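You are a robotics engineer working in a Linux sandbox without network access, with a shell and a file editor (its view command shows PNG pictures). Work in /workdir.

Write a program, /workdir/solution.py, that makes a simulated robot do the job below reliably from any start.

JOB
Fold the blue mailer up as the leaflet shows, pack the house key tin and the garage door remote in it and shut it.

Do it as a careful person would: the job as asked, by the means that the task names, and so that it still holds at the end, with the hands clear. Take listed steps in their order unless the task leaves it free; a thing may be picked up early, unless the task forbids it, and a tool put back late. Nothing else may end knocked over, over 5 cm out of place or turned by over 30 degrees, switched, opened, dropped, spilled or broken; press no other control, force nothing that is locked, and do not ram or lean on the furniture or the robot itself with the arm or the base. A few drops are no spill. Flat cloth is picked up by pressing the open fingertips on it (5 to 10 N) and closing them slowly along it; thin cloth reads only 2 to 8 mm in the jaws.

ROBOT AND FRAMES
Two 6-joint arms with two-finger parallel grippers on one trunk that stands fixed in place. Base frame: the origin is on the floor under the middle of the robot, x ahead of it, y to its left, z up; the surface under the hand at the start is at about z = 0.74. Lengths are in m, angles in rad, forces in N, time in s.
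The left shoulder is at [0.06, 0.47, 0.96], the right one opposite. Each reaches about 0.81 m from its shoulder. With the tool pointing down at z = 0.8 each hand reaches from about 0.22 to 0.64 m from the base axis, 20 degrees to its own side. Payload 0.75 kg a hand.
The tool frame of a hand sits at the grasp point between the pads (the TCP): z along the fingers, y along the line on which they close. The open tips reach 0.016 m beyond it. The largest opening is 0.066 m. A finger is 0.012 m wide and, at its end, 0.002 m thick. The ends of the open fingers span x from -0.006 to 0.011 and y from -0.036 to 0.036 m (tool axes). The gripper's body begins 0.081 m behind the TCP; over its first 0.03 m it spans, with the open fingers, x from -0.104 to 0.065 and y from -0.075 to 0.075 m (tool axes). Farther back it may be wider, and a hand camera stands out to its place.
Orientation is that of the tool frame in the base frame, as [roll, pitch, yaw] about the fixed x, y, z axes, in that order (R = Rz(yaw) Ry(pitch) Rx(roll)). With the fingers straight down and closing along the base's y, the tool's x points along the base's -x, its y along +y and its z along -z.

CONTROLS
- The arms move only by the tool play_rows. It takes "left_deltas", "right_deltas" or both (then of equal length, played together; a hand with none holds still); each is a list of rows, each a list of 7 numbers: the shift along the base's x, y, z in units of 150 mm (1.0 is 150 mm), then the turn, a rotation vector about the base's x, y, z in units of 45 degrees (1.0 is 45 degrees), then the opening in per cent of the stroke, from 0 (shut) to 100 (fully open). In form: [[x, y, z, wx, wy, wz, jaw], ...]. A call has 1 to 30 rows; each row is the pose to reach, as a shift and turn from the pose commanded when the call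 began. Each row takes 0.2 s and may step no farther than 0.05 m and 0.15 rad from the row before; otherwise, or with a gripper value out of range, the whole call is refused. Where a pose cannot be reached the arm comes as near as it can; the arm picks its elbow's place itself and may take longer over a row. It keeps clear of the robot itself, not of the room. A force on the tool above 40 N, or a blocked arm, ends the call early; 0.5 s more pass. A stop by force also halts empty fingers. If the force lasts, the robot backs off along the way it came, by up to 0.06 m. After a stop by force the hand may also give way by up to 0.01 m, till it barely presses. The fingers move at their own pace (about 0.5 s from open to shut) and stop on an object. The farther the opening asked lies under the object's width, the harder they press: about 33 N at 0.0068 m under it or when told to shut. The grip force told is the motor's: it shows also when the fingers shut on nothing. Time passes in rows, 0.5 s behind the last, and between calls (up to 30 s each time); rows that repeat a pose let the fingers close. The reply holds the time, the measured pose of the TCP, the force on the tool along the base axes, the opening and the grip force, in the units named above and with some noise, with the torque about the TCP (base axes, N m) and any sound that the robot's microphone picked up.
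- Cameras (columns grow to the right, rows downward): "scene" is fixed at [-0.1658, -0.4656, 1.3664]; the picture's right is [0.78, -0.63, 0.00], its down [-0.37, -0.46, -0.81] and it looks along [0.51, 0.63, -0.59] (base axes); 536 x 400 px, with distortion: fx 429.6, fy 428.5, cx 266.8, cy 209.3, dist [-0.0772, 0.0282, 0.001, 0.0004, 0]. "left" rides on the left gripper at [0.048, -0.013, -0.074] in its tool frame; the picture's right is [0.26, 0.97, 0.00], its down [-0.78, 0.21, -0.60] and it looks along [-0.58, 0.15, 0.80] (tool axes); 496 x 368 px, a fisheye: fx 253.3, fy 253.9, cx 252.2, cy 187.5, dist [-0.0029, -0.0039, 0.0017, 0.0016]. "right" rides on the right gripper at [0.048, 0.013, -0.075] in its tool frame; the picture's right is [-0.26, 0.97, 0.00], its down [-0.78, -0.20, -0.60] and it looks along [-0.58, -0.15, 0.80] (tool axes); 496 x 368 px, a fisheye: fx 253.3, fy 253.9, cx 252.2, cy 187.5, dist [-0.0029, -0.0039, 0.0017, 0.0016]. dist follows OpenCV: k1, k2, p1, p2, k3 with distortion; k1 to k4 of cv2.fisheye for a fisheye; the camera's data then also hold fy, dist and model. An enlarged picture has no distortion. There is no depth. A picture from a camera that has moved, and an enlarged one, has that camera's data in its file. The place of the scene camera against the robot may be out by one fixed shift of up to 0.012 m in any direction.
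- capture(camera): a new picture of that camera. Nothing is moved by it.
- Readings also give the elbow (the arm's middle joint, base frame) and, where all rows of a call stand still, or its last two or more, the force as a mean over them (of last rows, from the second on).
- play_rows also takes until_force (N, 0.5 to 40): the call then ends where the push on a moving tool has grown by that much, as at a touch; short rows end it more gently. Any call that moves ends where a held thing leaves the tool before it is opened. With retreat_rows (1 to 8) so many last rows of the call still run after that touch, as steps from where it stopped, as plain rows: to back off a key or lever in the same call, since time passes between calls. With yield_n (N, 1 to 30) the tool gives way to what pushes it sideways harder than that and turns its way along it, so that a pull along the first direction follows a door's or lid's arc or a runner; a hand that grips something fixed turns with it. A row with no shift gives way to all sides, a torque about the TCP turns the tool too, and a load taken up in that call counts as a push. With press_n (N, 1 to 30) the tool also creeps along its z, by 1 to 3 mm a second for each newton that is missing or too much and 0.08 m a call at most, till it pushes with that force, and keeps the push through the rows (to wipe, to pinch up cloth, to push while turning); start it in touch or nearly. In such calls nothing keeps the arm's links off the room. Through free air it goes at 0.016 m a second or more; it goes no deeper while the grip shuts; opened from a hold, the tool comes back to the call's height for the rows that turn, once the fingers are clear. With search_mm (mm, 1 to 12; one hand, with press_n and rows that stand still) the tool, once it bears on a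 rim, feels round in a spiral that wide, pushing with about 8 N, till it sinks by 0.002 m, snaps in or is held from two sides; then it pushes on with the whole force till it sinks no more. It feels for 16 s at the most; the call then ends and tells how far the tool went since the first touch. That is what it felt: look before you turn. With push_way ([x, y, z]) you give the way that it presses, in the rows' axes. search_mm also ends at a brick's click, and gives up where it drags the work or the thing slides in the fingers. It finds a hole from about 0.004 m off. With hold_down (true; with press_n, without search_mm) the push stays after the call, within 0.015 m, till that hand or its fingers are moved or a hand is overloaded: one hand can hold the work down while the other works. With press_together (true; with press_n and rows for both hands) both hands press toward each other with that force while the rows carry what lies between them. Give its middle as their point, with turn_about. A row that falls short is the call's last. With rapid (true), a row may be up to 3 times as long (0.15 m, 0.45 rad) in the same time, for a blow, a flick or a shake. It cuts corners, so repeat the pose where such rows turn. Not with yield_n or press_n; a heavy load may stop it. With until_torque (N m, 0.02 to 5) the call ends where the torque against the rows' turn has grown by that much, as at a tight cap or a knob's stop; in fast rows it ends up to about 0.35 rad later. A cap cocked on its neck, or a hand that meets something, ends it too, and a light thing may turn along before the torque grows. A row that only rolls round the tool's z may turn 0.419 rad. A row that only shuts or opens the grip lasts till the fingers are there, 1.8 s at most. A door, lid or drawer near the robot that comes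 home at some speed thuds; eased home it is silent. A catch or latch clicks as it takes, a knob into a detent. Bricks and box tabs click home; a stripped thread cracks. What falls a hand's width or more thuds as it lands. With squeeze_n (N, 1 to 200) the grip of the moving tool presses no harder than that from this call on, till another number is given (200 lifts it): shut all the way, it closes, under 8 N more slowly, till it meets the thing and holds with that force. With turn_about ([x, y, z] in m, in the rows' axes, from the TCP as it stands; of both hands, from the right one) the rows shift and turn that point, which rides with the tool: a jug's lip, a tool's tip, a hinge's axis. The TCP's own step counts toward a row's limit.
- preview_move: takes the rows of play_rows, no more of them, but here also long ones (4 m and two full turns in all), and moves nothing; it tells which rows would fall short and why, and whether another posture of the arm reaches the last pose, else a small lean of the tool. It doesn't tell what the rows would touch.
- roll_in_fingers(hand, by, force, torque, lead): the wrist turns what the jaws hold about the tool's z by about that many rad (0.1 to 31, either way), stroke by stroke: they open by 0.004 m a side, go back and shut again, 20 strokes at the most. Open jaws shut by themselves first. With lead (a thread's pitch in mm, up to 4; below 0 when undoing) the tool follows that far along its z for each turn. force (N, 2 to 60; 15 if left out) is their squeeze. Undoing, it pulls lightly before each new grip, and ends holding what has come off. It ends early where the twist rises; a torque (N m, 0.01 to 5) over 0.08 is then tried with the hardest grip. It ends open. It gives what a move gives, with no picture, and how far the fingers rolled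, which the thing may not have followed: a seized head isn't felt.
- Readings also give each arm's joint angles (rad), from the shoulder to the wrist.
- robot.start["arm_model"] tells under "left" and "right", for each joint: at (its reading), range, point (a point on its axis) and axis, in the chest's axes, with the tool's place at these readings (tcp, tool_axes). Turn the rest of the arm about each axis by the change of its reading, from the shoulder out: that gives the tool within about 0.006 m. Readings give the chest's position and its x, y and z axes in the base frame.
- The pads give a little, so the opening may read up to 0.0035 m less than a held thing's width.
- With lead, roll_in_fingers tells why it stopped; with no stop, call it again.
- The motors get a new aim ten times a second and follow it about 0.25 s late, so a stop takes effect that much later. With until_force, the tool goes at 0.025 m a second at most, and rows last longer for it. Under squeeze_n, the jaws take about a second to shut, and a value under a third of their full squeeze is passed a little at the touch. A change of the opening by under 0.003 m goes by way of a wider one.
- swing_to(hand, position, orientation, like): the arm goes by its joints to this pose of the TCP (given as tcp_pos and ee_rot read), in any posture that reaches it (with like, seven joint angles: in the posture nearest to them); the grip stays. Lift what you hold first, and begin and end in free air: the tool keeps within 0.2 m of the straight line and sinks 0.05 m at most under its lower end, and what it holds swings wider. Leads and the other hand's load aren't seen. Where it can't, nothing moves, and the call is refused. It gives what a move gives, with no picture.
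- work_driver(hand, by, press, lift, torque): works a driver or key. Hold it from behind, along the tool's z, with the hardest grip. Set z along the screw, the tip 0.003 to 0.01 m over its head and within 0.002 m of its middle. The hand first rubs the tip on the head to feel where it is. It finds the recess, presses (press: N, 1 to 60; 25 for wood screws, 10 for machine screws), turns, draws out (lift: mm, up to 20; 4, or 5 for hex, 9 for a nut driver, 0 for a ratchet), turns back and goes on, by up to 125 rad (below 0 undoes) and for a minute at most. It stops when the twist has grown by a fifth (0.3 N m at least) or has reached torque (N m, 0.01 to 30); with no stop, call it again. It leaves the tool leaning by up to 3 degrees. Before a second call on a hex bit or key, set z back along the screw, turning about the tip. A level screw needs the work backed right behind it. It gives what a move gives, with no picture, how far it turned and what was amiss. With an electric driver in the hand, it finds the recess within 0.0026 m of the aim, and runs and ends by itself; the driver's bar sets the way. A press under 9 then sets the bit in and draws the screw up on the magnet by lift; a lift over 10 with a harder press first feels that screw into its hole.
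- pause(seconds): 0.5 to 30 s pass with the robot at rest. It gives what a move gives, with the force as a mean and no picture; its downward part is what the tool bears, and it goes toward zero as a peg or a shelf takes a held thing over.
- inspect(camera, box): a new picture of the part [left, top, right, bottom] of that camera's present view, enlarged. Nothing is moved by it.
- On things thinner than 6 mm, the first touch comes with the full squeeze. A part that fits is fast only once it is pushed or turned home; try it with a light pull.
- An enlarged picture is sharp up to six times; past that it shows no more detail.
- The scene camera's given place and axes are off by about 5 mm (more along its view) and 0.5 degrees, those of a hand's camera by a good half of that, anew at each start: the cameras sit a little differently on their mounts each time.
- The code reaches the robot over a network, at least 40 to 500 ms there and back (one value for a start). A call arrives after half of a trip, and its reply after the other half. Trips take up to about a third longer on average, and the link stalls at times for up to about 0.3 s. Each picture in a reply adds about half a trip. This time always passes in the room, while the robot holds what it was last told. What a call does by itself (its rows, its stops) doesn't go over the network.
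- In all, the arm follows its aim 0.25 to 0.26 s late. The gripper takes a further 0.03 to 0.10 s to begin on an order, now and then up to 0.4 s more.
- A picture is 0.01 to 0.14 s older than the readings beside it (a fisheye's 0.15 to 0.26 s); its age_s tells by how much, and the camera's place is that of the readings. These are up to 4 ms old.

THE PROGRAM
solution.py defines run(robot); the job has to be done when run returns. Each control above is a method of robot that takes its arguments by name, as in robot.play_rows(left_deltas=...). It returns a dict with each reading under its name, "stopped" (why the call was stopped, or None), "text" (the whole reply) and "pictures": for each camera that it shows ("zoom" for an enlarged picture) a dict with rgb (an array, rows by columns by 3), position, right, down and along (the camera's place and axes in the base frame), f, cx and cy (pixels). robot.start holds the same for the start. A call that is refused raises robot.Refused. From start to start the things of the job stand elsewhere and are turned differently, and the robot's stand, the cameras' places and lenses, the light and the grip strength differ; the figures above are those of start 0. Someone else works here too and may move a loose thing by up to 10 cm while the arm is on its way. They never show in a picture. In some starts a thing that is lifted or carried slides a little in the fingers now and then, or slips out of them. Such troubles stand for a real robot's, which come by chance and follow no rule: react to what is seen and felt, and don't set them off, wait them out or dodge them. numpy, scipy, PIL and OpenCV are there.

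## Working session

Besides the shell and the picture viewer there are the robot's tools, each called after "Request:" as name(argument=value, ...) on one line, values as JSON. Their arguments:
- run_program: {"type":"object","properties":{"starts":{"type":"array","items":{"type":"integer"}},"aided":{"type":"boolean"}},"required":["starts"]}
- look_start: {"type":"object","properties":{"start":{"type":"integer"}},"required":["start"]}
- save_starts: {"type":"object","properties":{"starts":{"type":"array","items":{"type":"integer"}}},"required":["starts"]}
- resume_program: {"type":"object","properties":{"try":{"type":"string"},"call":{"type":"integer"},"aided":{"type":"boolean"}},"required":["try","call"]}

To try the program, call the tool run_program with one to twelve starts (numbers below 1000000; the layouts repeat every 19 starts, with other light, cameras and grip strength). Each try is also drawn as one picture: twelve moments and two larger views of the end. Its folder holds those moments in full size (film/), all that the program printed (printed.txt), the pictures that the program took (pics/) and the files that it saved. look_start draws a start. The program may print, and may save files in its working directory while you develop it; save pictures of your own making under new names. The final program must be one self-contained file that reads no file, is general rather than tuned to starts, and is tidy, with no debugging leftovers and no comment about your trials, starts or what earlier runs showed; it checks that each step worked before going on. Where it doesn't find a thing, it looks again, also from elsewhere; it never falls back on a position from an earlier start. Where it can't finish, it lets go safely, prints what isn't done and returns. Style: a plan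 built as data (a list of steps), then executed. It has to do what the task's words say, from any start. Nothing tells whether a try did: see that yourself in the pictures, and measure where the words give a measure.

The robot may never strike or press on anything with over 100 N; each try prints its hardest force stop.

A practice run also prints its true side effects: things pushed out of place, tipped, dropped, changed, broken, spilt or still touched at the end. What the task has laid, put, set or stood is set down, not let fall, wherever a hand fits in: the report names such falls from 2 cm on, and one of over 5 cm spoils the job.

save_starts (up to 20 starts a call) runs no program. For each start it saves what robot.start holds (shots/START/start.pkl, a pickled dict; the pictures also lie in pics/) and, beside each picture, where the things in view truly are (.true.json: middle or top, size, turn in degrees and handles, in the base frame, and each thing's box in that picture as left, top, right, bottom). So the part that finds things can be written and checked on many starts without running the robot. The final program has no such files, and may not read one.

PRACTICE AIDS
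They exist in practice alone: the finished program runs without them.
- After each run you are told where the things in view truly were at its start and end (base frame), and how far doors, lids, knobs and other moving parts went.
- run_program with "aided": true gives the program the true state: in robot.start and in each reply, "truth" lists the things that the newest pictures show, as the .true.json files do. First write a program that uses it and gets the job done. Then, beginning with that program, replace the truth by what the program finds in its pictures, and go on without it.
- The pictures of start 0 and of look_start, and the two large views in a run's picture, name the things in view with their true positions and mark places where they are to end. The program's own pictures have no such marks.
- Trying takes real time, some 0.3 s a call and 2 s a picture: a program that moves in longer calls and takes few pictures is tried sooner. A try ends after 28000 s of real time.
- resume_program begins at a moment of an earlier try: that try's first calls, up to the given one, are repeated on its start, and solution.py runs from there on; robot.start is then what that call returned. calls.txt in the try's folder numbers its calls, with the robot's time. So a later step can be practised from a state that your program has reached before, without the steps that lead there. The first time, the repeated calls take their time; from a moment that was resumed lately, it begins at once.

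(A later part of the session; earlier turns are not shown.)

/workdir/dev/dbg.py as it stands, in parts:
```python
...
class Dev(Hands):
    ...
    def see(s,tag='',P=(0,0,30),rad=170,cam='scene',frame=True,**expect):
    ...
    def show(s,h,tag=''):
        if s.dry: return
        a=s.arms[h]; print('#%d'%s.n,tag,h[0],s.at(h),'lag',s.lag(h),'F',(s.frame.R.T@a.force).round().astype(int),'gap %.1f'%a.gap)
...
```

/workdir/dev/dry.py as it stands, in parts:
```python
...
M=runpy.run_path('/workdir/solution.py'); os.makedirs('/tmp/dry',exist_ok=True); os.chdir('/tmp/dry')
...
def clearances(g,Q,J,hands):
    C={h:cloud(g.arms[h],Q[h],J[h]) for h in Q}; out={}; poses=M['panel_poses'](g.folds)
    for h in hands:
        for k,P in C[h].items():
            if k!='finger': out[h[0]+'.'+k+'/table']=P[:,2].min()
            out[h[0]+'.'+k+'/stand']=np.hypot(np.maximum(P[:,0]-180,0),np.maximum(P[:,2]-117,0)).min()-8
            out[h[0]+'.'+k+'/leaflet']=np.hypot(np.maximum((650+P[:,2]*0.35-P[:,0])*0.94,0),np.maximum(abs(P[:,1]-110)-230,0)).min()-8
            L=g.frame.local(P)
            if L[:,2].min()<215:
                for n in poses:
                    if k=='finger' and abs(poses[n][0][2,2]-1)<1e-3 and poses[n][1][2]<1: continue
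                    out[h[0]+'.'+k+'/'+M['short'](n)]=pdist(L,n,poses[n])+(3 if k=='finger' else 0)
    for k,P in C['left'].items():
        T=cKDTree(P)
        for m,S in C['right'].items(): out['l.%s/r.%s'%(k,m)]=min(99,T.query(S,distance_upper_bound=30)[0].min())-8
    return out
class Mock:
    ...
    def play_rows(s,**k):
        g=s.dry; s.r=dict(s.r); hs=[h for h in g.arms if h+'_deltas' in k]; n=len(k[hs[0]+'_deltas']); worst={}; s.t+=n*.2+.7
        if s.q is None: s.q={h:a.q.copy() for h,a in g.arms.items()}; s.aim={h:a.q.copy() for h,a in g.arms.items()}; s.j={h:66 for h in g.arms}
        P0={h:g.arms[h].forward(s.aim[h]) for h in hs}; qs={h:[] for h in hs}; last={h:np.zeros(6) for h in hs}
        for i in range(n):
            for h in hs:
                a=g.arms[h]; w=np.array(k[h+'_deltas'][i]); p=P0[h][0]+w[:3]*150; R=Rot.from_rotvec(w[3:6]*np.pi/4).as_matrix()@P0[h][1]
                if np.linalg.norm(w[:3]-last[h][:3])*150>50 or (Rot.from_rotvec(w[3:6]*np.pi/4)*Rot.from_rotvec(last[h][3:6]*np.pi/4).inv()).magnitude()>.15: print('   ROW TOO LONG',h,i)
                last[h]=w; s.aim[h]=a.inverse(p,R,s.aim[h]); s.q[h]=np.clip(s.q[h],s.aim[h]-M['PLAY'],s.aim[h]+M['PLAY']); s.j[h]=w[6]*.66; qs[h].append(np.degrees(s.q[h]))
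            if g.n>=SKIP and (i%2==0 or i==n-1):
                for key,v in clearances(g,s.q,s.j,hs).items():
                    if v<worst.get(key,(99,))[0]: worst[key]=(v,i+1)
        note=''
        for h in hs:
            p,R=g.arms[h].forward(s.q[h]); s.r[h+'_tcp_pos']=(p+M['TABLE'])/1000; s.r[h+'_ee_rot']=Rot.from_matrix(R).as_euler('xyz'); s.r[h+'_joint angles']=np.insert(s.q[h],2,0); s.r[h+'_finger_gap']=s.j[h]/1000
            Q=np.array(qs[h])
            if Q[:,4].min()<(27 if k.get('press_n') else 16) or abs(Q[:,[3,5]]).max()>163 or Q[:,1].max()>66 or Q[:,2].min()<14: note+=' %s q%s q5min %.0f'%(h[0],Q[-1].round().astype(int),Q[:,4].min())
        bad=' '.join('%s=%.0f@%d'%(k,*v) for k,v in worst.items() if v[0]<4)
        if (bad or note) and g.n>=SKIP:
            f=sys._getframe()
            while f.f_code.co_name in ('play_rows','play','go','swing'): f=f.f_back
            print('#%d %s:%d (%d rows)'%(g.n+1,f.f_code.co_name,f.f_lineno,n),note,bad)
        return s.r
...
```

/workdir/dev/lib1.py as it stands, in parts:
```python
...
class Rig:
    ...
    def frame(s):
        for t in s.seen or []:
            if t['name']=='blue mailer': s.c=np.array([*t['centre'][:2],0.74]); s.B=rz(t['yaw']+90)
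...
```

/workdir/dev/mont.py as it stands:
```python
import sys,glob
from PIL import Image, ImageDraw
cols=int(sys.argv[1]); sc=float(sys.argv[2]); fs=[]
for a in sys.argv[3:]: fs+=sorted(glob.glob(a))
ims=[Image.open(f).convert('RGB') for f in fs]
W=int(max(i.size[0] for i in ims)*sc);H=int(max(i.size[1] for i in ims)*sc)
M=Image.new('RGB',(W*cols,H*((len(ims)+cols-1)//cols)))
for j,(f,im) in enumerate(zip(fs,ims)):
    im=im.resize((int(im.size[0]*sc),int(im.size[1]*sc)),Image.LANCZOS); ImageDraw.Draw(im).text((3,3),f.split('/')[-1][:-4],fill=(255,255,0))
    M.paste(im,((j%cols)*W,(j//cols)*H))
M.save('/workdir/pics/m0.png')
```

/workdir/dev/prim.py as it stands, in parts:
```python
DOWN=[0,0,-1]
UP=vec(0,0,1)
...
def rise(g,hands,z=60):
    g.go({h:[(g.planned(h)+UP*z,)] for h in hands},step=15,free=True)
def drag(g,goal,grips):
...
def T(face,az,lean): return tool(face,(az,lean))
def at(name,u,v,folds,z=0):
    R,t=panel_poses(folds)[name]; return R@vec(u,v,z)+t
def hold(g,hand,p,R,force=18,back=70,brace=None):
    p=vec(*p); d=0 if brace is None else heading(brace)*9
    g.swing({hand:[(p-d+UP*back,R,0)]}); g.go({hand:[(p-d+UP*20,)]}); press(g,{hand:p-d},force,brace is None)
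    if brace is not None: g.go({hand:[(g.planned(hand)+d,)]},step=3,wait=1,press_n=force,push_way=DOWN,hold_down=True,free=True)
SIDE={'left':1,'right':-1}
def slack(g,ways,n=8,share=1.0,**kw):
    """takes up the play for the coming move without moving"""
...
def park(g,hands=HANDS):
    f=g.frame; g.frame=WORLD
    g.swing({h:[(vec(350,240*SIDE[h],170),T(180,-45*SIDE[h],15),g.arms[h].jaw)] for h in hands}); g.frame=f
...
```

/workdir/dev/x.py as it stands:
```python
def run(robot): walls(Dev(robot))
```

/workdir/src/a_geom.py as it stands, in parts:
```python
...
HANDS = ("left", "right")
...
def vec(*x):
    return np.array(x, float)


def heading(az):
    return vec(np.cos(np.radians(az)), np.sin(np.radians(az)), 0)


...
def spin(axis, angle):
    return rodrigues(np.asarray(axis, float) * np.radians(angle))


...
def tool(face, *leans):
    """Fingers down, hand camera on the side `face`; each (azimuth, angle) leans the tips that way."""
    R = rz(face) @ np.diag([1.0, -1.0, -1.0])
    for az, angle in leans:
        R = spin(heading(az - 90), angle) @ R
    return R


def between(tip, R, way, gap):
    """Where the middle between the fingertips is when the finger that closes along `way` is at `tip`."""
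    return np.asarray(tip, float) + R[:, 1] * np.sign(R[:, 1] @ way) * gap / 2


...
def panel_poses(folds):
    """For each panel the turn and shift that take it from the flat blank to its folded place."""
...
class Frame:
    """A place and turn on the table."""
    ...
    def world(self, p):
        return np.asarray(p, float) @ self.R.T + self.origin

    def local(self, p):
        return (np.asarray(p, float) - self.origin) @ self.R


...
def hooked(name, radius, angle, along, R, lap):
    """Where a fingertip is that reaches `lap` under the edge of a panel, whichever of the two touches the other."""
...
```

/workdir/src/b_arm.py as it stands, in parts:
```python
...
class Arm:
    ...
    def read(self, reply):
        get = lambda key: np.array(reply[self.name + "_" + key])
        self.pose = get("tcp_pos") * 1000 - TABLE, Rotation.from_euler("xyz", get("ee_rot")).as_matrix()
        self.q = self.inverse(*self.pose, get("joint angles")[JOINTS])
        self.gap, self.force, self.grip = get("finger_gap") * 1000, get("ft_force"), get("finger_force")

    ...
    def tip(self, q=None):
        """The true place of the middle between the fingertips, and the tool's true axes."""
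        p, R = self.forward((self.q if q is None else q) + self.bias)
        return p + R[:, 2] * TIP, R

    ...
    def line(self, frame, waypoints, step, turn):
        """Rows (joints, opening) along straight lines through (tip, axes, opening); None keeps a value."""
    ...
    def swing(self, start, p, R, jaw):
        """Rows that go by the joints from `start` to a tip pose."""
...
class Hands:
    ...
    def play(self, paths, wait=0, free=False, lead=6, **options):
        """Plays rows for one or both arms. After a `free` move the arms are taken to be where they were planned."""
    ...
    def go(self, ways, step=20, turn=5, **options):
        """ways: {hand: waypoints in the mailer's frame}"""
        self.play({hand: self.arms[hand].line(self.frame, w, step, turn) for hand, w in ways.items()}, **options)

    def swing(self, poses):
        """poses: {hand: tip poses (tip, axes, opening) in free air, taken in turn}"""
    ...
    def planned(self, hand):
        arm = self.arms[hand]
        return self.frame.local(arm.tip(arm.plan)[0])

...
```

View /workdir/pics/m0.png

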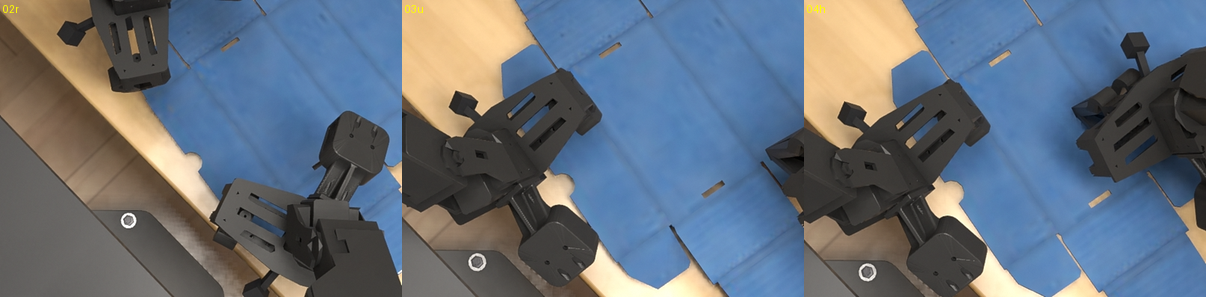

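```bash
cd /workdir
cat > dev/walls.py <<'E'
S0=Frame(385,0,0)
OTHER={'left':'right','right':'left'}
def arch(g,steps,skew=30,pn=6,u=-84):
    W={h:heading(-s*(90+skew)) for h,s in SIDE.items()}
    R=lambda h,lean:tool(SIDE[h]*(180-skew),(-SIDE[h]*(90+skew*1.3),lean))
    P=lambda h,v,z,lean:between(vec(u,SIDE[h]*(v+skew/10),z),R(h,lean),W[h],66)
    def st(tag,l):
        if not g.dry: print(tag,'|'.join('%.0f F%.0f'%(((g.at(h)-P(h,122,0,l))*[1,-s,1])[1],-s*(g.frame.R.T@g.arms[h].force)[1]) for h,s in SIDE.items()),end='; ')
    l=steps[0][1]
    g.swing({h:[(P(h,132,60,l),R(h,l),66)] for h in SIDE})
    g.go({h:[(P(h,132,z,l),) for z in (10,5,1)] for h in SIDE},step=15)
    g.go({h:[(None,)] for h in SIDE},wait=7,press_n=pn,push_way=DOWN,free=True)
    z={h:(g.at(h)-P(h,122,0,l))[2] for h in SIDE}
    for d,l in steps:
        g.go({h:[(P(h,122-d,z[h],l),R(h,l))] for h in SIDE},step=2,turn=2,wait=1,press_n=pn,push_way=DOWN); st(d,l)
        if sum((P(h,122,0,l)-g.at(h))[1]*s for h,s in SIDE.items())>38: break
    g.go({h:[(g.planned(h)+vec(0,SIDE[h]*(d+12),2),),(g.planned(h)+vec(0,SIDE[h]*(d+12),50),)] for h in SIDE},free=True,step=8)
    g.see('r',(u,0,0),150)
def unhold(g,h,to):
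    slack(g,{h:UP*10},4); g.go({h:[(g.planned(h)+UP*22,)]},step=8); g.go({h:[(to,)]},free=True)
def moved(g,goal,k,p,R):
    a=g.frame; f=Frame(*(a.origin+(goal.origin-a.origin)*k)[:2],a.yaw+(goal.yaw-a.yaw)*k)
    return a.local(f.world(p)),a.R.T@f.R@R
def settle(g,h,p,R=None,n=2):
    for _ in range(n): g.go({h:[(p,R)]},free=True,step=8)
def front(g,h):
    s=SIDE[h]; o=OTHER[h]; V=45*s; R0=lambda lean,side=0:tool(90*s,(0,lean),(90*s,side))
    def c(a,lap=11):
        R=R0(np.interp(a,(15,50,138),(32,18,12)),np.interp(a,(40,138),(0,-15))); jaw=np.interp(a,(15,50,100),(66,40,28))
        return between(hooked('front',58,a,V,R,lap),R,heading(0),jaw)+heading(0)*np.interp(a,(30,70),(5,0)),R,jaw
    low=lambda u,z,lean:(between(vec(u,V,z),R0(lean),heading(0),66),R0(lean),66)
    H=T(90*s,135*s,33)
    rise(g,HANDS,40); g.swing({o:[(vec(50,-90*s,100),H,0)]}); g.swing({h:[low(-108,70,22)]})
    g.go({h:[low(-112,20,23)]},step=10,free=True)
    g.go({h:[low(-111,4,24),low(-101,3,28),low(-90,3,33)]},step=6); g.show(h,'under'); g.see('u',(-40,0,0),130)
    hold(g,o,(22,-5*s,8),H,13,back=50); g.see('h',(-40,0,0),130); g.show(h,'held')
    g.go({h:[low(-94,3,33)]},step=3); g.see('w',(-40,0,0),130); g.show(h,'wedged')
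    slack(g,{h:UP*10},6)
    g.go({h:[c(a) for a in (20,30,45,60,75,90,105,120,138)]},step=8); g.show(h,'138'); g.see('f',frame=False,front=138)
    g.go({h:[(None,)]},wait=22,press_n=18,free=True); g.see('f',frame=False)
    g.go({h:[c(a)[:1] for a in (120,100,80,65)]},free=True,step=12); g.see('r',front=80)
    unhold(g,o,vec(70,-70*s,110))
def rolled(p,R,side,angle,about=121):
    E=spin((side,0,0),angle); c=vec(0,-side*about,0); return c+E@(p-c),E@R
def back(g,h):
    assert g.folds['front']>60
    s=SIDE[h]; o=OTHER[h]; m=vec(1,s,1)
    V=40*s; f=g.folds['front']; goal=Frame(365,5*s,-41*s); B=lambda az,lean:T((az+150)*s,az*s,lean)
    p=at('front',-46.5-34,V,{'front':f},1.5); R=tool(90*s,(0,90-f))
    g.go({h:[(p+UP*40,R,30)]},step=10,free=True); g.see('h')
    g.go({h:[(p,)]},step=8); g.go({h:[(None,None,0)]},wait=3); g.show(h,'pinch')
    g.go({h:[moved(g,goal,k,p+UP*3,R) for k in (0,.5,1)]},step=10,turn=4); g.frame=goal; g.see('m',frame=False)
    g.swing({o:[(m*(150,-150,130),B(110,40),0)]})
    g.go({h:[rolled(p,R,-s,a) for a in (6,12)]},turn=3,step=8); g.see('t',(100,0,30),frame=False)
    g.swing({o:[(m*(215,-125,70),B(98,58),0)]})
    g.go({o:[(m*(215,-100,16),)]},step=12,free=True)
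    g.go({o:[(m*(215,-85,13),),(m*(215,-50,13),)]},step=8); g.see('u',(150,0,30),frame=False); g.show(o)
    g.go({h:[rolled(p,R,-s,a) for a in (6,2)]},turn=3,step=8); g.go({h:[(None,None,30)]},wait=2); g.go({h:[(p+UP*70,)]}); g.see('u',(150,0,30))
    H=lambda lean:T(90*s,-90*s,lean)
    g.swing({h:[(m*(0,110,120),H(30),0)]})
    hold(g,h,m*(2,70,3),H(42),16,back=50); g.see('h')
    for part in (((11,8,116,-54,100,62),(16,12,112,-54,105,74),(25,18,95,-52,125,86)),((35,22,72,-48,147,86),(48,20,40,-35,152,82)),((62,14,12,-15,155,74),(80,12,-6,10,155,64)),((100,12,-10,35,152,54),(113,12,-10,35,155,48)),((145,0,-10,35,160,36),)):
        w=[]
        if part[0][0]>130: slack(g,{h:UP*10},4); g.go({h:[(g.planned(h)+UP*12,),(m*(-6,88,22),),(m*(-10,190,100),)]},free=True)
        for b,l,r,v,az,lean in part:
            f={'back':b,'lid':l,'flap':6}; w.append((at('flap' if r>90 else 'lid' if r>0 else 'back',104.4+r,v*s,f,-3),B(az,lean)))
        if g.dry: g.folds.update(f); g.folds['back']=160
        g.go({o:w},step=10,free=True); g.see('b%d'%b,(80,0,60),frame=False,**f)
    c=lambda a:at('back',94,35*s,{'back':a},-3)
    g.go({o:[(None,)]},wait=22,press_n=18,free=True,push_way=list(g.frame.R@vec(-.3,0,-1))); g.see('b',(80,0,60),frame=False)
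    g.go({o:[(c(a),B(155,lean)) for a,lean in ((120,45),(100,54),(80,64))]+[(c(80)+m*(30,-10,0),)]},free=True,step=12); g.see('r',back=78)
    g.go({o:[(m*(170,-80,100),B(140,55))]}); g.see('e')
def walls(g):
    drag(g,Frame(385,-12,0),{'left':((0,115,3),tool(180)),'right':((0,-115,3),tool(180))})
    if g.dry: g.frame=S0; g.folds.update({'left front ear':0,'right front ear':-30})
    arch(g,[(d,14) for d in (10,14,18,21,24,27)],skew=26)
    h=min(HANDS,key=lambda h:g.folds[h+' front ear']); assert g.folds[h+' front ear']<-10
    if g.dry: g.folds={}
    front(g,h); back(g,h)
E
./mk dev/prim.py dev/walls.py dev/x.py; python3 dev/dry.py 6
```

```text
#18 front:483 (5 rows)  r.bar/stand=-1@5
#19 front:484 (7 rows)  r.bar/stand=-1@3
#24 front:486 (2 rows)  r.bar/stand=3@2
#25 slack:421 (6 rows)  r.bar/stand=3@1
#27 front:489 (23 rows)  r.finger/front=2@1
#28 front:490 (7 rows)  r.finger/front=3@1
#34 back:500 (4 rows)  r.finger/front=2@1
#35 back:501 (13 rows)  r.finger/front=2@1
#38 back:503 (4 rows)  r.finger/front=2@1
#42 back:507 (4 rows)  r.finger/front=2@4
#54 slack:421 (4 rows)  r.finger/RBE=2@1 r.finger/RW=2@1 r.bar/RW=-1@1 r.wrist/RW=-1@1
#55 back:513 (10 rows)  r.finger/RW=2@1 r.bar/RW=-1@1 r.wrist/RW=0@1
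#58 back:520 (11 rows)  l.finger/back=3@1
time 126 s, 59 calls
```

```bash
cd /workdir && sed -i 's/Frame(385,0,0)/Frame(394,0,0)/; s/Frame(385,-12,0)/Frame(395,-12,0)/' dev/walls.py && ./mk dev/prim.py dev/walls.py dev/x.py; python3 dev/dry.py 2 | grep -v "finger/front"
```

```text
#54 slack:421 (4 rows)  r.finger/RBE=2@1 r.finger/RW=2@1 r.bar/RW=-1@1 r.wrist/RW=-1@1
#55 back:513 (10 rows)  r.finger/RW=2@1 r.bar/RW=-1@1 r.wrist/RW=0@1
#58 back:520 (11 rows)  l.finger/back=3@1
time 126 s, 59 calls
```

Request:
run_program(starts=[11], aided=true)

```text
start 11: the program crashed; ended at 48 s after 25 calls; force stops 0; side effects: none; picture: runs/052_start11/film.png
truly, at the start (base frame, m): blue mailer middle [0.37, 0.053, 0.741], turned -97.0 degrees; house key tin middle [0.443, 0.358, 0.748], turned 157.0 degrees; blue mailer inside top [0.373, 0.052, 0.743], turned -97.0 degrees; garage door remote middle [0.381, -0.262, 0.748], turned -5.0 degrees; blue mailer right wall top middle [0.353, -0.091, 0.741], turned to -0.0 degrees (shut 90.0, open 0.0); blue mailer right outer wall middle [0.356, -0.059, 0.741], turned to -0.0 degrees (shut 90.0, open 0.0); blue mailer right inner wall middle [0.349, -0.122, 0.741], turned to -0.0 degrees (shut 90.0, open 0.0); blue mailer right front ear middle [0.284, -0.038, 0.741], turned to -0.0 degrees (shut 90.0, open 0.0); blue mailer right back ear middle [0.431, -0.055, 0.741], turned to 0.0 degrees (shut 90.0, open 0.0); blue mailer front wall middle [0.295, 0.062, 0.741], turned to 0.0 degrees (shut 90.0, open 0.0); blue mailer back wall middle [0.445, 0.044, 0.741], turned to -0.0 degrees (shut 90.0, open 0.0); blue mailer right lid wing middle [0.507, -0.057, 0.741], turned to 0.0 degrees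 (shut 90.0, open 0.0); blue mailer lid middle [0.518, 0.035, 0.741], turned to -0.0 degrees (shut 90.0, open 0.0); blue mailer left front ear middle [0.308, 0.161, 0.741], turned to -0.0 degrees (shut 90.0, open 0.0); blue mailer left outer wall middle [0.383, 0.164, 0.741], turned to -0.0 degrees (shut 90.0, open 0.0); blue mailer left wall top middle [0.387, 0.197, 0.741], turned to -0.0 degrees (shut 90.0, open 0.0)
truly, at the end (base frame, m): blue mailer middle [0.398, -0.008, 0.756], turned -92.0 degrees; house key tin middle [0.443, 0.358, 0.748], turned 157.0 degrees; blue mailer inside top [0.402, -0.008, 0.757], turned -92.0 degrees; garage door remote middle [0.381, -0.262, 0.748], turned -5.0 degrees; blue mailer front wall middle [0.323, -0.005, 0.758], turned to -0.2 degrees (shut 90.0, open 0.0); blue mailer right front ear middle [0.321, -0.102, 0.754], turned to -37.6 degrees (shut 90.0, open 0.0); blue mailer back wall middle [0.474, -0.01, 0.754], turned to -0.1 degrees (shut 90.0, open 0.0); blue mailer right outer wall middle [0.395, -0.12, 0.765], turned to -1.4 degrees (shut 90.0, open 0.0); blue mailer left back ear middle [0.475, 0.09, 0.745], turned to 0.5 degrees (shut 90.0, open 0.0); blue mailer left outer wall middle [0.401, 0.105, 0.746], turned to 0.9 degrees (shut 90.0, open 0.0); blue mailer right back ear middle [0.469, -0.109, 0.763], turned to 0.1 degrees (shut 90.0, open 0.0); blue mailer right wall top middle [0.394, -0.152, 0.767], turned to 0.4 degrees (shut 90.0, open 0.0); blue mailer lid middle [0.547, -0.012, 0.752], turned to -0.0 degrees (shut 90.0, open 0.0); blue mailer left wall top middle [0.402, 0.137, 0.744], turned to 1.3 degrees (shut 90.0, open 0.0); blue mailer left front ear middle [0.327, 0.094, 0.748], turned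 to -2.4 degrees (shut 90.0, open 0.0); blue mailer right inner wall middle [0.393, -0.183, 0.769], turned to -0.0 degrees (shut 90.0, open 0.0)
truly, parts that move: blue mailer right wall top turns from 90 (shut) to 0 (open) degrees: -0 at the start, -0 to 0.4 on the way, 0.4 at the end; blue mailer right outer wall turns from 90 (shut) to 0 (open) degrees: -0 at the start, -2.4 to -0 on the way, -1.4 at the end; blue mailer right inner wall turns from 90 (shut) to 0 (open) degrees: -0 at the start, -0 to -0 on the way, -0 at the end; blue mailer right front ear turns from 90 (shut) to 0 (open) degrees: -0 at the start, -97 to 0.1 on the way, -37.6 at the end; blue mailer right back ear turns from 90 (shut) to 0 (open) degrees: 0 at the start, 0 to 0.1 on the way, 0.1 at the end; blue mailer front wall turns from 90 (shut) to 0 (open) degrees: 0 at the start, -1.6 to 0.1 on the way, -0.2 at the end; blue mailer back wall turns from 90 (shut) to 0 (open) degrees: -0 at the start, -0.1 to -0 on the way, -0.1 at the end; blue mailer right lid wing turns from 90 (shut) to 0 (open) degrees: 0 at the start, 0 to 0 on the way, 0 at the end
#7 01drag  @395,-3,0
10 3 F-10|2 F-10; 14 10 F-10|9 F-12; 18 16 F-8|14 F-9; 21 19 F-11|16 F-12; 24 23 F-6|21 F-9; #17 02r LFE=-2 LI=1 RFE=-38 RO=-1 @398,-8,-2 tilt 5
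#22 under r [-63.1 -46.8  20.5] lag [-0.8 -1.8 -0.4] F [0 1 1] gap 65.6
#23 03u  @398,-8,-2 tilt 5
Traceback (most recent call last):
  File "solution.py", line 529, in run
    def run(robot): walls(Dev(robot))
                    ~~~~~^^^^^^^^^^^^
  File "solution.py", line 528, in walls
    front(g,h); back(g,h)
    ~~~~~^^^^^
  File "solution.py", line 485, in front
    hold(g,o,(22,-5*s,8),H,13,back=50); g.see('h',(-40,0,0),130); g.show(h,'held')
    ~~~~^^^^^^^^^^^^^^^^^^^^^^^^^^^^^^
  File "solution.py", line 409, in hold
    g.swing({hand:[(p-d+UP*back,R,0)]}); g.go({hand:[(p-d+UP*20,)]}); press(g,{hand:p-d},force,brace is None)
                                                                      ~~~~~^^^^^^^^^^^^^^^^^^^^^^^^^^^^^^^^^^
  File "solution.py", line 388, in press
    g.go({h:[(vec(*p)+UP*2,)] for h,p in ways.items()},step=10)
    ~~~~^^^^^^^^^^^^^^^^^^^^^^^^^^^^^^^^^^^^^^^^^^^^^^^^^^^^^^^
  File "solution.py", line 293, in go
    self.play({hand: self.arms[hand].line(self.frame, w, step, turn) for hand, w in ways.items()}, **options)
                     ~~~~~~~~~~~~~~~~~~~~^^^^^^^^^^^^^^^^^^^^^^^^^^^
  File "solution.py", line 230, in line
    q = self.solve(p + (p1 - p) * k, rodrigues(w * k) @ R, q)
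  File "solution.py", line 215, in solve
    raise Trouble("the %s hand cannot reach %s (joints %s)" % (self.name, p.round(), np.degrees(q).round()))
<run_path>.Trouble: the left hand cannot reach [420.  -4.  10.] (joints [ 42.  70.  33.  35.  78. 123.])
```

```bash
cd /workdir && sed -i 's/H=T(90\*s,135\*s,33)/H=T(90*s,115*s,36)/; s/Frame(394,0,0)/Frame(408,-12,0)/; s/Frame(395,-12,0)/Frame(392,-5,0)/' dev/walls.py && ./mk dev/prim.py dev/walls.py dev/x.py; python3 dev/dry.py 12 | grep -v "finger/front" | head -12; python3 -c "
import pickle,numpy as np
s=pickle.load(open('/workdir/shots/11/start.pkl','rb')); print(np.degrees(s['arm_model']['left']['range']).round())"
```

```text
#53 slack:421 (4 rows)  r.finger/RBE=2@1 r.finger/RW=2@1 r.bar/RW=-1@1 r.wrist/RW=-1@1
#54 back:513 (10 rows)  r.finger/RW=2@1 r.bar/RW=-1@1 r.wrist/RW=0@1
#57 back:520 (11 rows)  l.finger/back=3@1
time 125 s, 58 calls
[[-175.  175.]
 [-104.   70.]
 [   0.    0.]
 [   2.  178.]
 [-175.  175.]
 [-105.  126.]
 [-175.  175.]]
```

Request:
run_program(starts=[11], aided=true)

```text
start 11: the program ran to its end; ended at 137 s after 80 calls; force stops 0; side effects: none; picture: runs/053_start11/film.png
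truly, at the start (base frame, m): blue mailer middle [0.37, 0.053, 0.741], turned -97.0 degrees; house key tin middle [0.443, 0.358, 0.748], turned 157.0 degrees; blue mailer inside top [0.373, 0.052, 0.743], turned -97.0 degrees; garage door remote middle [0.381, -0.262, 0.748], turned -5.0 degrees; blue mailer right wall top middle [0.353, -0.091, 0.741], turned to -0.0 degrees (shut 90.0, open 0.0); blue mailer right outer wall middle [0.356, -0.059, 0.741], turned to -0.0 degrees (shut 90.0, open 0.0); blue mailer right inner wall middle [0.349, -0.122, 0.741], turned to -0.0 degrees (shut 90.0, open 0.0); blue mailer right front ear middle [0.284, -0.038, 0.741], turned to -0.0 degrees (shut 90.0, open 0.0); blue mailer right back ear middle [0.431, -0.055, 0.741], turned to 0.0 degrees (shut 90.0, open 0.0); blue mailer front wall middle [0.295, 0.062, 0.741], turned to 0.0 degrees (shut 90.0, open 0.0); blue mailer back wall middle [0.445, 0.044, 0.741], turned to -0.0 degrees (shut 90.0, open 0.0); blue mailer right lid wing middle [0.507, -0.057, 0.741], turned to 0.0 degrees (shut 90.0, open 0.0); blue mailer lid middle [0.518, 0.035, 0.741], turned to -0.0 degrees (shut 90.0, open 0.0); blue mailer left front ear middle [0.308, 0.161, 0.741], turned to -0.0 degrees (shut 90.0, open 0.0); blue mailer left outer wall middle [0.383, 0.164, 0.741], turned to -0.0 degrees (shut 90.0, open 0.0); blue mailer left wall top middle [0.387, 0.197, 0.741], turned to -0.0 degrees (shut 90.0, open 0.0)
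truly, at the end (base frame, m): blue mailer middle [0.377, -0.023, 0.742], turned -52.0 degrees; house key tin middle [0.443, 0.358, 0.748], turned 157.0 degrees; blue mailer inside top [0.38, -0.021, 0.743], turned -52.0 degrees; garage door remote middle [0.381, -0.262, 0.748], turned -5.0 degrees; blue mailer right inner wall middle [0.486, -0.162, 0.742], turned to 1.0 degrees (shut 90.0, open 0.0); blue mailer right wall top middle [0.467, -0.137, 0.742], turned to 0.8 degrees (shut 90.0, open 0.0); blue mailer left lid wing middle [0.437, 0.142, 0.742], turned to 1.2 degrees (shut 90.0, open 0.0); blue mailer right front ear middle [0.39, -0.136, 0.768], turned to -35.3 degrees (shut 90.0, open 0.0); blue mailer right outer wall middle [0.447, -0.112, 0.742], turned to -0.0 degrees (shut 90.0, open 0.0); blue mailer lid middle [0.494, 0.069, 0.742], turned to -0.0 degrees (shut 90.0, open 0.0); blue mailer tuck flap middle [0.549, 0.113, 0.742], turned to 0.1 degrees (shut 90.0, open 0.0); blue mailer left back ear middle [0.373, 0.101, 0.742], turned to 1.2 degrees (shut 90.0, open 0.0); blue mailer right back ear middle [0.497, -0.056, 0.742], turned to 1.3 degrees (shut 90.0, open 0.0); blue mailer back wall middle [0.436, 0.024, 0.742], turned to 0.0 degrees (shut 90.0, open 0.0); blue mailer front wall middle [0.339, -0.053, 0.77], turned to 86.0 degrees (shut 90.0, open 0.0); blue mailer right lid wing middle [0.552, -0.004, 0.742], turned to 0.8 degrees (shut 90.0, open 0.0)
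truly, parts that move: blue mailer right wall top turns from 90 (shut) to 0 (open) degrees: -0 at the start, -0 to 3.2 on the way, 0.8 at the end; blue mailer right outer wall turns from 90 (shut) to 0 (open) degrees: -0 at the start, -2 to 6.4 on the way, -0 at the end; blue mailer right inner wall turns from 90 (shut) to 0 (open) degrees: -0 at the start, -0 to 2.8 on the way, 1 at the end; blue mailer right front ear turns from 90 (shut) to 0 (open) degrees: -0 at the start, -89.6 to 0.1 on the way, -35.3 at the end; blue mailer right back ear turns from 90 (shut) to 0 (open) degrees: 0 at the start, 0 to 1.7 on the way, 1.3 at the end; blue mailer front wall turns from 90 (shut) to 0 (open) degrees: 0 at the start, -1.6 to 160.6 on the way, 86 at the end; blue mailer back wall turns from 90 (shut) to 0 (open) degrees: -0 at the start, -0.1 to 2.5 on the way, 0 at the end; blue mailer right lid wing turns from 90 (shut) to 0 (open) degrees: 0 at the start, 0 to 0.8 on the way, 0.8 at the end
#7 01drag  @390,4,1
10 3 F-13|1 F-16; 14 11 F-5|11 F-5; 18 14 F-12|14 F-13; 21 19 F-6|19 F-5; #16 02r LFE=-2 LI=1 RFE=-34 RO=-2 @391,2,0 tilt 5
#21 under r [-63.2 -45.2  20.9] lag [-0.8 -0.2 -0.1] F [0 1 2] gap 65.7
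#22 03u LW=1 RFE=-32 @393,1,1 tilt 5
#27 04h back=2 front=4 LBE=1 RFE=-6 RO=0 @396,-4,0 tilt 2
#27 held r [-68.7 -40.5  19.8] lag [-1.4 -1.5 -1.2] F [1 0 4] gap 65.3
#29 05w  @397,-5,1 tilt 2
#29 wedged r [-69.9 -41.2  19.5] lag [-1.8  1.6 -1.4] F [ 0  4 -1] gap 65.9
#31 138 r [ -2.1 -40.4  40.2] lag [-3.2  5.4  3.3] F [-5 -2  4] gap 28.0
#32 06f back=0 front=125 RFE=-21 @405,-3,2
#34 07f front=160 LFE=-76 RFE=-77 @405,-3,2
#36 08r front=79 LFE=-39 RFE=-36 @405,-3,2
#41 09h LFE=-38 @393,4,2
#43 pinch r [-54.  -41.7  33.3] lag [-0.8 -1.7 -1.5] F [ 1 -1  4] gap 1.8
#45 10m LFE=-37 @362,-7,41 tilt 1
#48 11t RBE=2 RI=3 RO=6 RT=3 @364,-7,41 tilt 13
#52 12u  @365,-9,40 tilt 13
#52  l [214.5  51.4   8.9] lag [-0.5  1.4 -4.1] F [-1  4  2] gap 0.0
#56 13u front=86 RI=1 RO=0 RT=1 @368,-12,35
#62 14h  @370,-7,36
#64 15b25  @371,-7,36
#66 16b48  @371,-6,36
#68 17b80  @371,-6,36
#70 18b113  @371,-6,36
#74 19b145  @374,-34,38
#76 20b  @376,-42,38
#78 21r  @377,-23,38
#80 22e  @377,-23,38
```

```bash
cd /workdir && python3 dev/mont.py 3 0.75 runs/053_start11/12u.png runs/053_start11/13u.png runs/053_start11/14h.png
```

```text
(no output)
```

View /workdir/pics/m0.png

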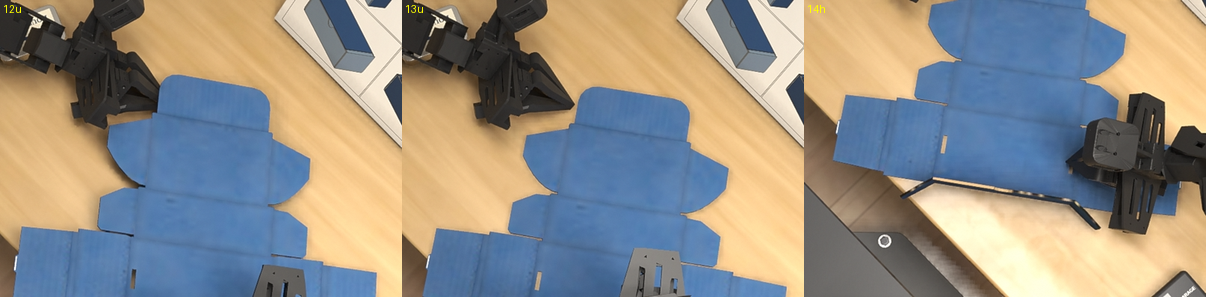

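```bash
cd /workdir
python3 - <<'E'
s=open('/workdir/dev/walls.py').read()
a=s.index("def rolled("); b=s.index("def walls(g)")
s=s[:a]+'''def grip(u,v,az,side):
    z=heading(az); y=UP*side; return vec(u,v,1.5),np.c_[np.cross(y,z),y,z]
def held(name,grip,folds,roll=0,about=121):
    R,t=panel_poses(folds)[name]; E=spin((1,0,0),roll); c=vec(0,-np.sign(roll)*about,0)
    return c+E@(R@grip[0]+t-c),E@R@grip[1]
def pose(g,roll=0,**f):
    if g.dry: g.roll=roll; g.folds.update(f)
def take_front(g,h,V=40,lean=0):
    s=SIDE[h]; G=grip(-80,V*s,-lean*s,-s); p,R=held('front',G,g.folds)
    g.swing({h:[(p-R[:,2]*45,R,30)]}); g.see('h'); p,R=held('front',G,g.folds)
    g.go({h:[(p,R)]},step=8); g.go({h:[(None,None,0)]},wait=3); g.show(h,'pinch'); return G
def carry(g,h,goal):
    p,R=g.planned(h),g.frame.R.T@g.arms[h].tip(g.arms[h].plan)[1]
    g.go({h:[moved(g,goal,k,p+UP*3,R) for k in (0,.5,1)]},step=10,turn=4); g.frame=goal
def back(g,h='right',goal=Frame(350,-10,25),az=-135,side=1):
    assert g.folds['front']>60
    o=OTHER[h]; G=take_front(g,h); f=min(90,g.folds['front']+5); carry(g,h,goal); roll=22
    F=lambda r:held('front',G,{'front':f},r)
    L=lambda b,l,r:held('lid',grip(176,50,az,side),{'back':b,'lid':l-b},r)
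    p,R=L(0,0,roll); pose(g,roll)
    g.go({h:[F(r) for r in (0,11,roll)]},turn=3,step=8); g.see('t',(100,0,30),frame=False)
    g.swing({o:[(p-R[:,2]*60+UP*40,R,50)]}); g.go({o:[(p-R[:,2]*50,)]},free=True)
    g.go({o:[(p,)]},step=8); g.see('u',(150,0,30),frame=False); g.go({o:[(None,None,0)]},wait=3); g.show(o,'pinch'); pose(g)
    for part in (((15,20,20),(30,38,12),(45,48,4)),((60,50,0),(75,50,0),(90,50,0)),((105,50,0),(120,52,0),(135,55,0)),((150,55,0),),((135,50,0),(120,45,0),(100,40,0),(82,38,0))):
        for b,l,r in part:
            pose(g,r,back=b,lid=l-b)
            if g.dry: g.go({h:[F(r)],o:[L(b,l,r)]},step=8,turn=4)
        if not g.dry: together(g,[{h:F(r),o:L(b,l,r)} for b,l,r in part],step=8,turn=4)
        g.see('b%d'%b,(60,0,60),frame=False); g.show(h); g.show(o)
    g.go({o:[(None,None,30)]},wait=2); p,R=L(82,38,0); g.go({o:[(p-R[:,2]*50,)]},free=True); g.see('e'); return G
def together(g,stops,step,turn,**kw):
    paths={h:[] for h in stops[0]}; saved={h:(a.plan,a.jaw) for h,a in g.arms.items()}
    for stop in stops:
        n=max(len(g.arms[h].line(g.frame,[w],step,turn)) for h,w in stop.items())
        for h,w in stop.items():
            a=g.arms[h]; rows=[(a.plan,a.jaw)]+a.line(g.frame,[w],step/3,turn/3); t=np.linspace(0,1,len(rows))
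            X=np.array([np.r_[q,j] for q,j in rows]); Y=np.array([np.interp(np.arange(1,n+1)/n,t,x) for x in X.T]).T
            paths[h]+=[(y[:6],y[6]) for y in Y]; a.plan,a.jaw=paths[h][-1]
    for h,a in g.arms.items(): a.plan,a.jaw=saved[h]
    g.play(paths,**kw)
'''+s[b:]
s=s.replace("front(g,h); back(g,h)","front(g,h); park(g,['left']); back(g)").replace("press_n=18,free=True); g.see('f',frame=False)","press_n=14,free=True); g.see('f',frame=False)")
open('/workdir/dev/walls.py','w').write(s)
s=open('/workdir/dev/dry.py').read()
s=s.replace("            L=g.frame.local(P)\n","            L=g.frame.local(P); r=getattr(g,'roll',0); c=np.array([0,-np.sign(r)*121,0]); L=(L-c)@M['spin']((1,0,0),r)+c\n")
s=s.replace("and poses[n][1][2]<1: continue","and poses[n][1][2]<1 and not r: continue").replace("(3 if k=='finger' else 0)","(5 if k=='finger' else 0)")
s=s.replace("('play_rows','play','go','swing')","('play_rows','play','go','swing','together')")
open('/workdir/dev/dry.py','w').write(s)
E
cat > dev/t.py <<'E'
def run(robot):
    import os
    g=Dev(robot); g.frame=Frame(400,0,0); g.folds={'front':80,'left front ear':-30,'right front ear':-30}; park(g)
    back(g,**eval(os.environ.get('K','{}')))
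E
./mk dev/prim.py dev/walls.py dev/t.py; for k in "dict(side=1)" "dict(side=-1)"; do echo $k; K=$k python3 dev/dry.py 1 2>&1 | tail -22 | cut -c1-170; done
```

```text
dict(side=1)
#4 take_front:502 (4 rows)  r.finger/front=4@1
#5 carry:505 (9 rows)  r.finger/front=4@1
#6 back:512 (10 rows)  r.finger/front=4@3
#8 back:513 (10 rows)  l q[ 13  58  61  74  87 165] q5min 75 
#9 back:513 (3 rows)  l q[ 14  63  60  75  85 162] q5min 85 
#11 back:514 (4 rows)  l.finger/lid=4@1
#12 back:518 (6 rows)  r.finger/front=4@1 l.finger/lid=4@6 l.finger/flap=4@5 l.finger/LW=4@5
#13 back:518 (5 rows)  l.finger/lid=4@5 l.finger/flap=4@3 r.finger/front=4@3
#14 back:518 (4 rows)  l.finger/lid=4@4 l.finger/flap=4@1 r.finger/front=4@3
#15 back:518 (2 rows)  l.finger/lid=4@2 l.finger/flap=4@1 r.finger/front=4@1
#16 back:518 (2 rows)  l.finger/lid=4@2 l.finger/flap=4@1 l.finger/LW=4@1 r.finger/front=4@1
#17 back:518 (2 rows)  l.finger/lid=4@2 l.finger/flap=4@1 r.finger/front=4@1
#18 back:518 (2 rows)  l.finger/lid=4@2 l.finger/flap=4@1 r.finger/front=4@1
#19 back:518 (3 rows)  l.finger/lid=4@3 l.finger/flap=4@1 r.finger/front=4@3
#20 back:518 (3 rows)  l.finger/lid=4@3 l.finger/flap=4@1 r.finger/front=4@1
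#21 back:518 (2 rows)  l.finger/lid=4@1 l.finger/flap=4@1 r.finger/front=4@1
#22 back:518 (3 rows)  l.finger/lid=4@3 l.finger/flap=4@1 l.finger/LW=4@1 r.finger/front=4@1
#23 back:518 (3 rows)  l.finger/lid=4@3 l.finger/flap=4@1 l.finger/LW=4@1 r.finger/front=4@1
#24 back:518 (3 rows)  l.finger/lid=4@3 l.finger/flap=4@1 l.finger/LW=4@1 r.finger/front=4@1
#25 back:518 (3 rows)  l.finger/lid=4@3 l.finger/flap=4@1 l.finger/LW=4@1 r.finger/front=4@3
time 48 s, 27 calls
dict(side=-1)
#4 take_front:502 (4 rows)  r.finger/front=4@1
#5 carry:505 (9 rows)  r.finger/front=4@1
#6 back:512 (10 rows)  r.finger/front=4@3
#7 back:513 (15 rows)  l.d405/leaflet=4@15
#8 back:513 (3 rows)  l.d405/leaflet=-7@3
#9 back:514 (7 rows)  l.d405/leaflet=-6@1
#10 back:514 (4 rows)  l.finger/lid=4@1
#11 back:518 (6 rows)  r.finger/front=4@1 l.finger/lid=4@6 l.finger/flap=4@5 l.finger/LW=4@5
#12 back:518 (5 rows)  l.finger/lid=4@5 l.finger/flap=4@3 r.finger/front=4@3
#13 back:518 (4 rows)  l.finger/lid=4@4 l.finger/flap=4@1 r.finger/front=4@3
#14 back:518 (2 rows)  l.finger/lid=4@2 l.finger/flap=4@1 r.finger/front=4@1
#15 back:518 (2 rows)  l.finger/lid=4@2 l.finger/flap=4@1 r.finger/front=4@1
#16 back:518 (2 rows)  l.finger/lid=4@2 l.finger/flap=4@1 r.finger/front=4@1
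#17 back:518 (2 rows)  l.finger/lid=4@2 l.finger/flap=4@1 r.finger/front=4@1
#18 back:518 (3 rows)  l.finger/lid=4@3 l.finger/flap=4@1 r.finger/front=4@3
#19 back:518 (3 rows)  l.finger/lid=4@3 l.finger/flap=4@1 r.finger/front=4@1
#20 back:518 (2 rows)  l.finger/lid=4@1 l.finger/flap=4@1 r.finger/front=4@1
#21 back:518 (3 rows)  l.finger/lid=4@3 l.finger/flap=4@1 l.finger/LW=4@1 r.finger/front=4@1
#22 back:518 (3 rows)  l.finger/lid=4@3 l.finger/flap=4@1 l.finger/LW=4@1 r.finger/front=4@1
#23 back:518 (3 rows)  l.finger/lid=4@3 l.finger/flap=4@1 l.finger/LW=4@1 r.finger/front=4@1
#24 back:518 (3 rows)  l.finger/lid=4@3 l.finger/flap=4@1 l.finger/LW=4@1 r.finger/front=4@3
time 44 s, 26 calls
```

```bash
cd /workdir && sed -i "s/(5 if k=='finger' else 0)/(6.2 if k=='finger' else 0)/" dev/dry.py && sed -i "s/            if Q\[:,4\].min()</            if os.environ.get('Q') or Q[:,4].min()</" dev/dry.py && for k in "dict(side=1,goal=Frame(345,-10,38))" "dict(side=-1,goal=Frame(345,-10,38))"; do echo $k; Q=1 K=$k python3 dev/dry.py 5 2>&1 | sed -n '1,5p;7p;9p;11p;14p;16p;19p' | cut -c1-170; done
```

```text
dict(side=1,goal=Frame(345,-10,38))
#6 back:512 (10 rows)  r q[43 31 96 32 50 78] q5min 46 
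#7 back:513 (24 rows)  l q[ 18  30 102  61  66 118] q5min 44 
#8 back:513 (9 rows)  l q[ 10  42  95  82  75 149] q5min 67 
#9 back:513 (3 rows)  l q[ 11  48  93  84  73 145] q5min 73 
#10 back:514 (7 rows)  l q[ 18  51  91  89  69 145] q5min 69 
#12 back:518 (6 rows)  l q[ 21  42  90  76  61 144] q5min 61 r q[44 31 96 29 50 81] q5min 50 
#14 back:518 (4 rows)  l q[ 28  29 108  85  42 109] q5min 42 r q[ 53  34  92   6  49 105] q5min 48 
#16 back:518 (2 rows)  l q[ 31  26 115  96  39  98] q5min 39 r q[ 55  36  91   0  50 110] q5min 50 
#19 back:518 (3 rows)  l q[ 38  24 119 105  34  93] q5min 34 r q[ 55  36  91   0  50 110] q5min 50 
#21 back:518 (2 rows)  l q[ 43  25 120 114  30  84] q5min 30 r q[ 55  36  91   0  50 110] q5min 50 
#24 back:518 (3 rows)  l q[ 31  30 115 101  47  99] q5min 43 r q[ 55  36  91   0  50 110] q5min 50 
dict(side=-1,goal=Frame(345,-10,38))
#6 back:512 (10 rows)  r q[43 31 96 32 50 78] q5min 46 
#7 back:513 (15 rows)  l q[ 10  42  95  82  75 -31] q5min 45 
#8 back:513 (3 rows)  l q[ 11  48  93  84  73 -35] q5min 73 
#9 back:514 (7 rows)  l q[ 18  51  91  89  69 -35] q5min 69 
#10 back:514 (4 rows)  l q[ 18  51  91  89  69 -35] q5min 69 
#12 back:518 (5 rows)  l q[ 25  34  98  75  50 -50] q5min 50 r q[49 32 94 17 48 93] q5min 48 
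#14 back:518 (2 rows)  l q[ 29  27 114  94  41 -82] q5min 41 r q[ 55  36  91   0  50 110] q5min 49 
#16 back:518 (2 rows)  l q[ 33  25 116  98  38 -83] q5min 38 r q[ 55  36  91   0  50 110] q5min 50 
#19 back:518 (3 rows)  l q[ 42  24 120 109  30 -92] q5min 30 r q[ 55  36  91   0  50 110] q5min 50 
#21 back:518 (3 rows)  l q[ 39  26 119 108  35 -90] q5min 31 r q[ 55  36  91   0  50 110] q5min 50 
#24 back:518 (3 rows)  l q[ 27  32 112  98  50 -79] q5min 48 r q[ 55  36  91   0  50 110] q5min 50 
```

```bash
cd /workdir && sed -i "s/goal=Frame(350,-10,25),az=-135,side=1/goal=Frame(348,-10,38),az=-135,side=-1/" dev/walls.py && ./mk dev/prim.py dev/walls.py dev/x.py && python3 dev/dry.py 25 2>&1 | tail -8 | cut -c1-170
```

```text
time 116 s, 58 calls
```

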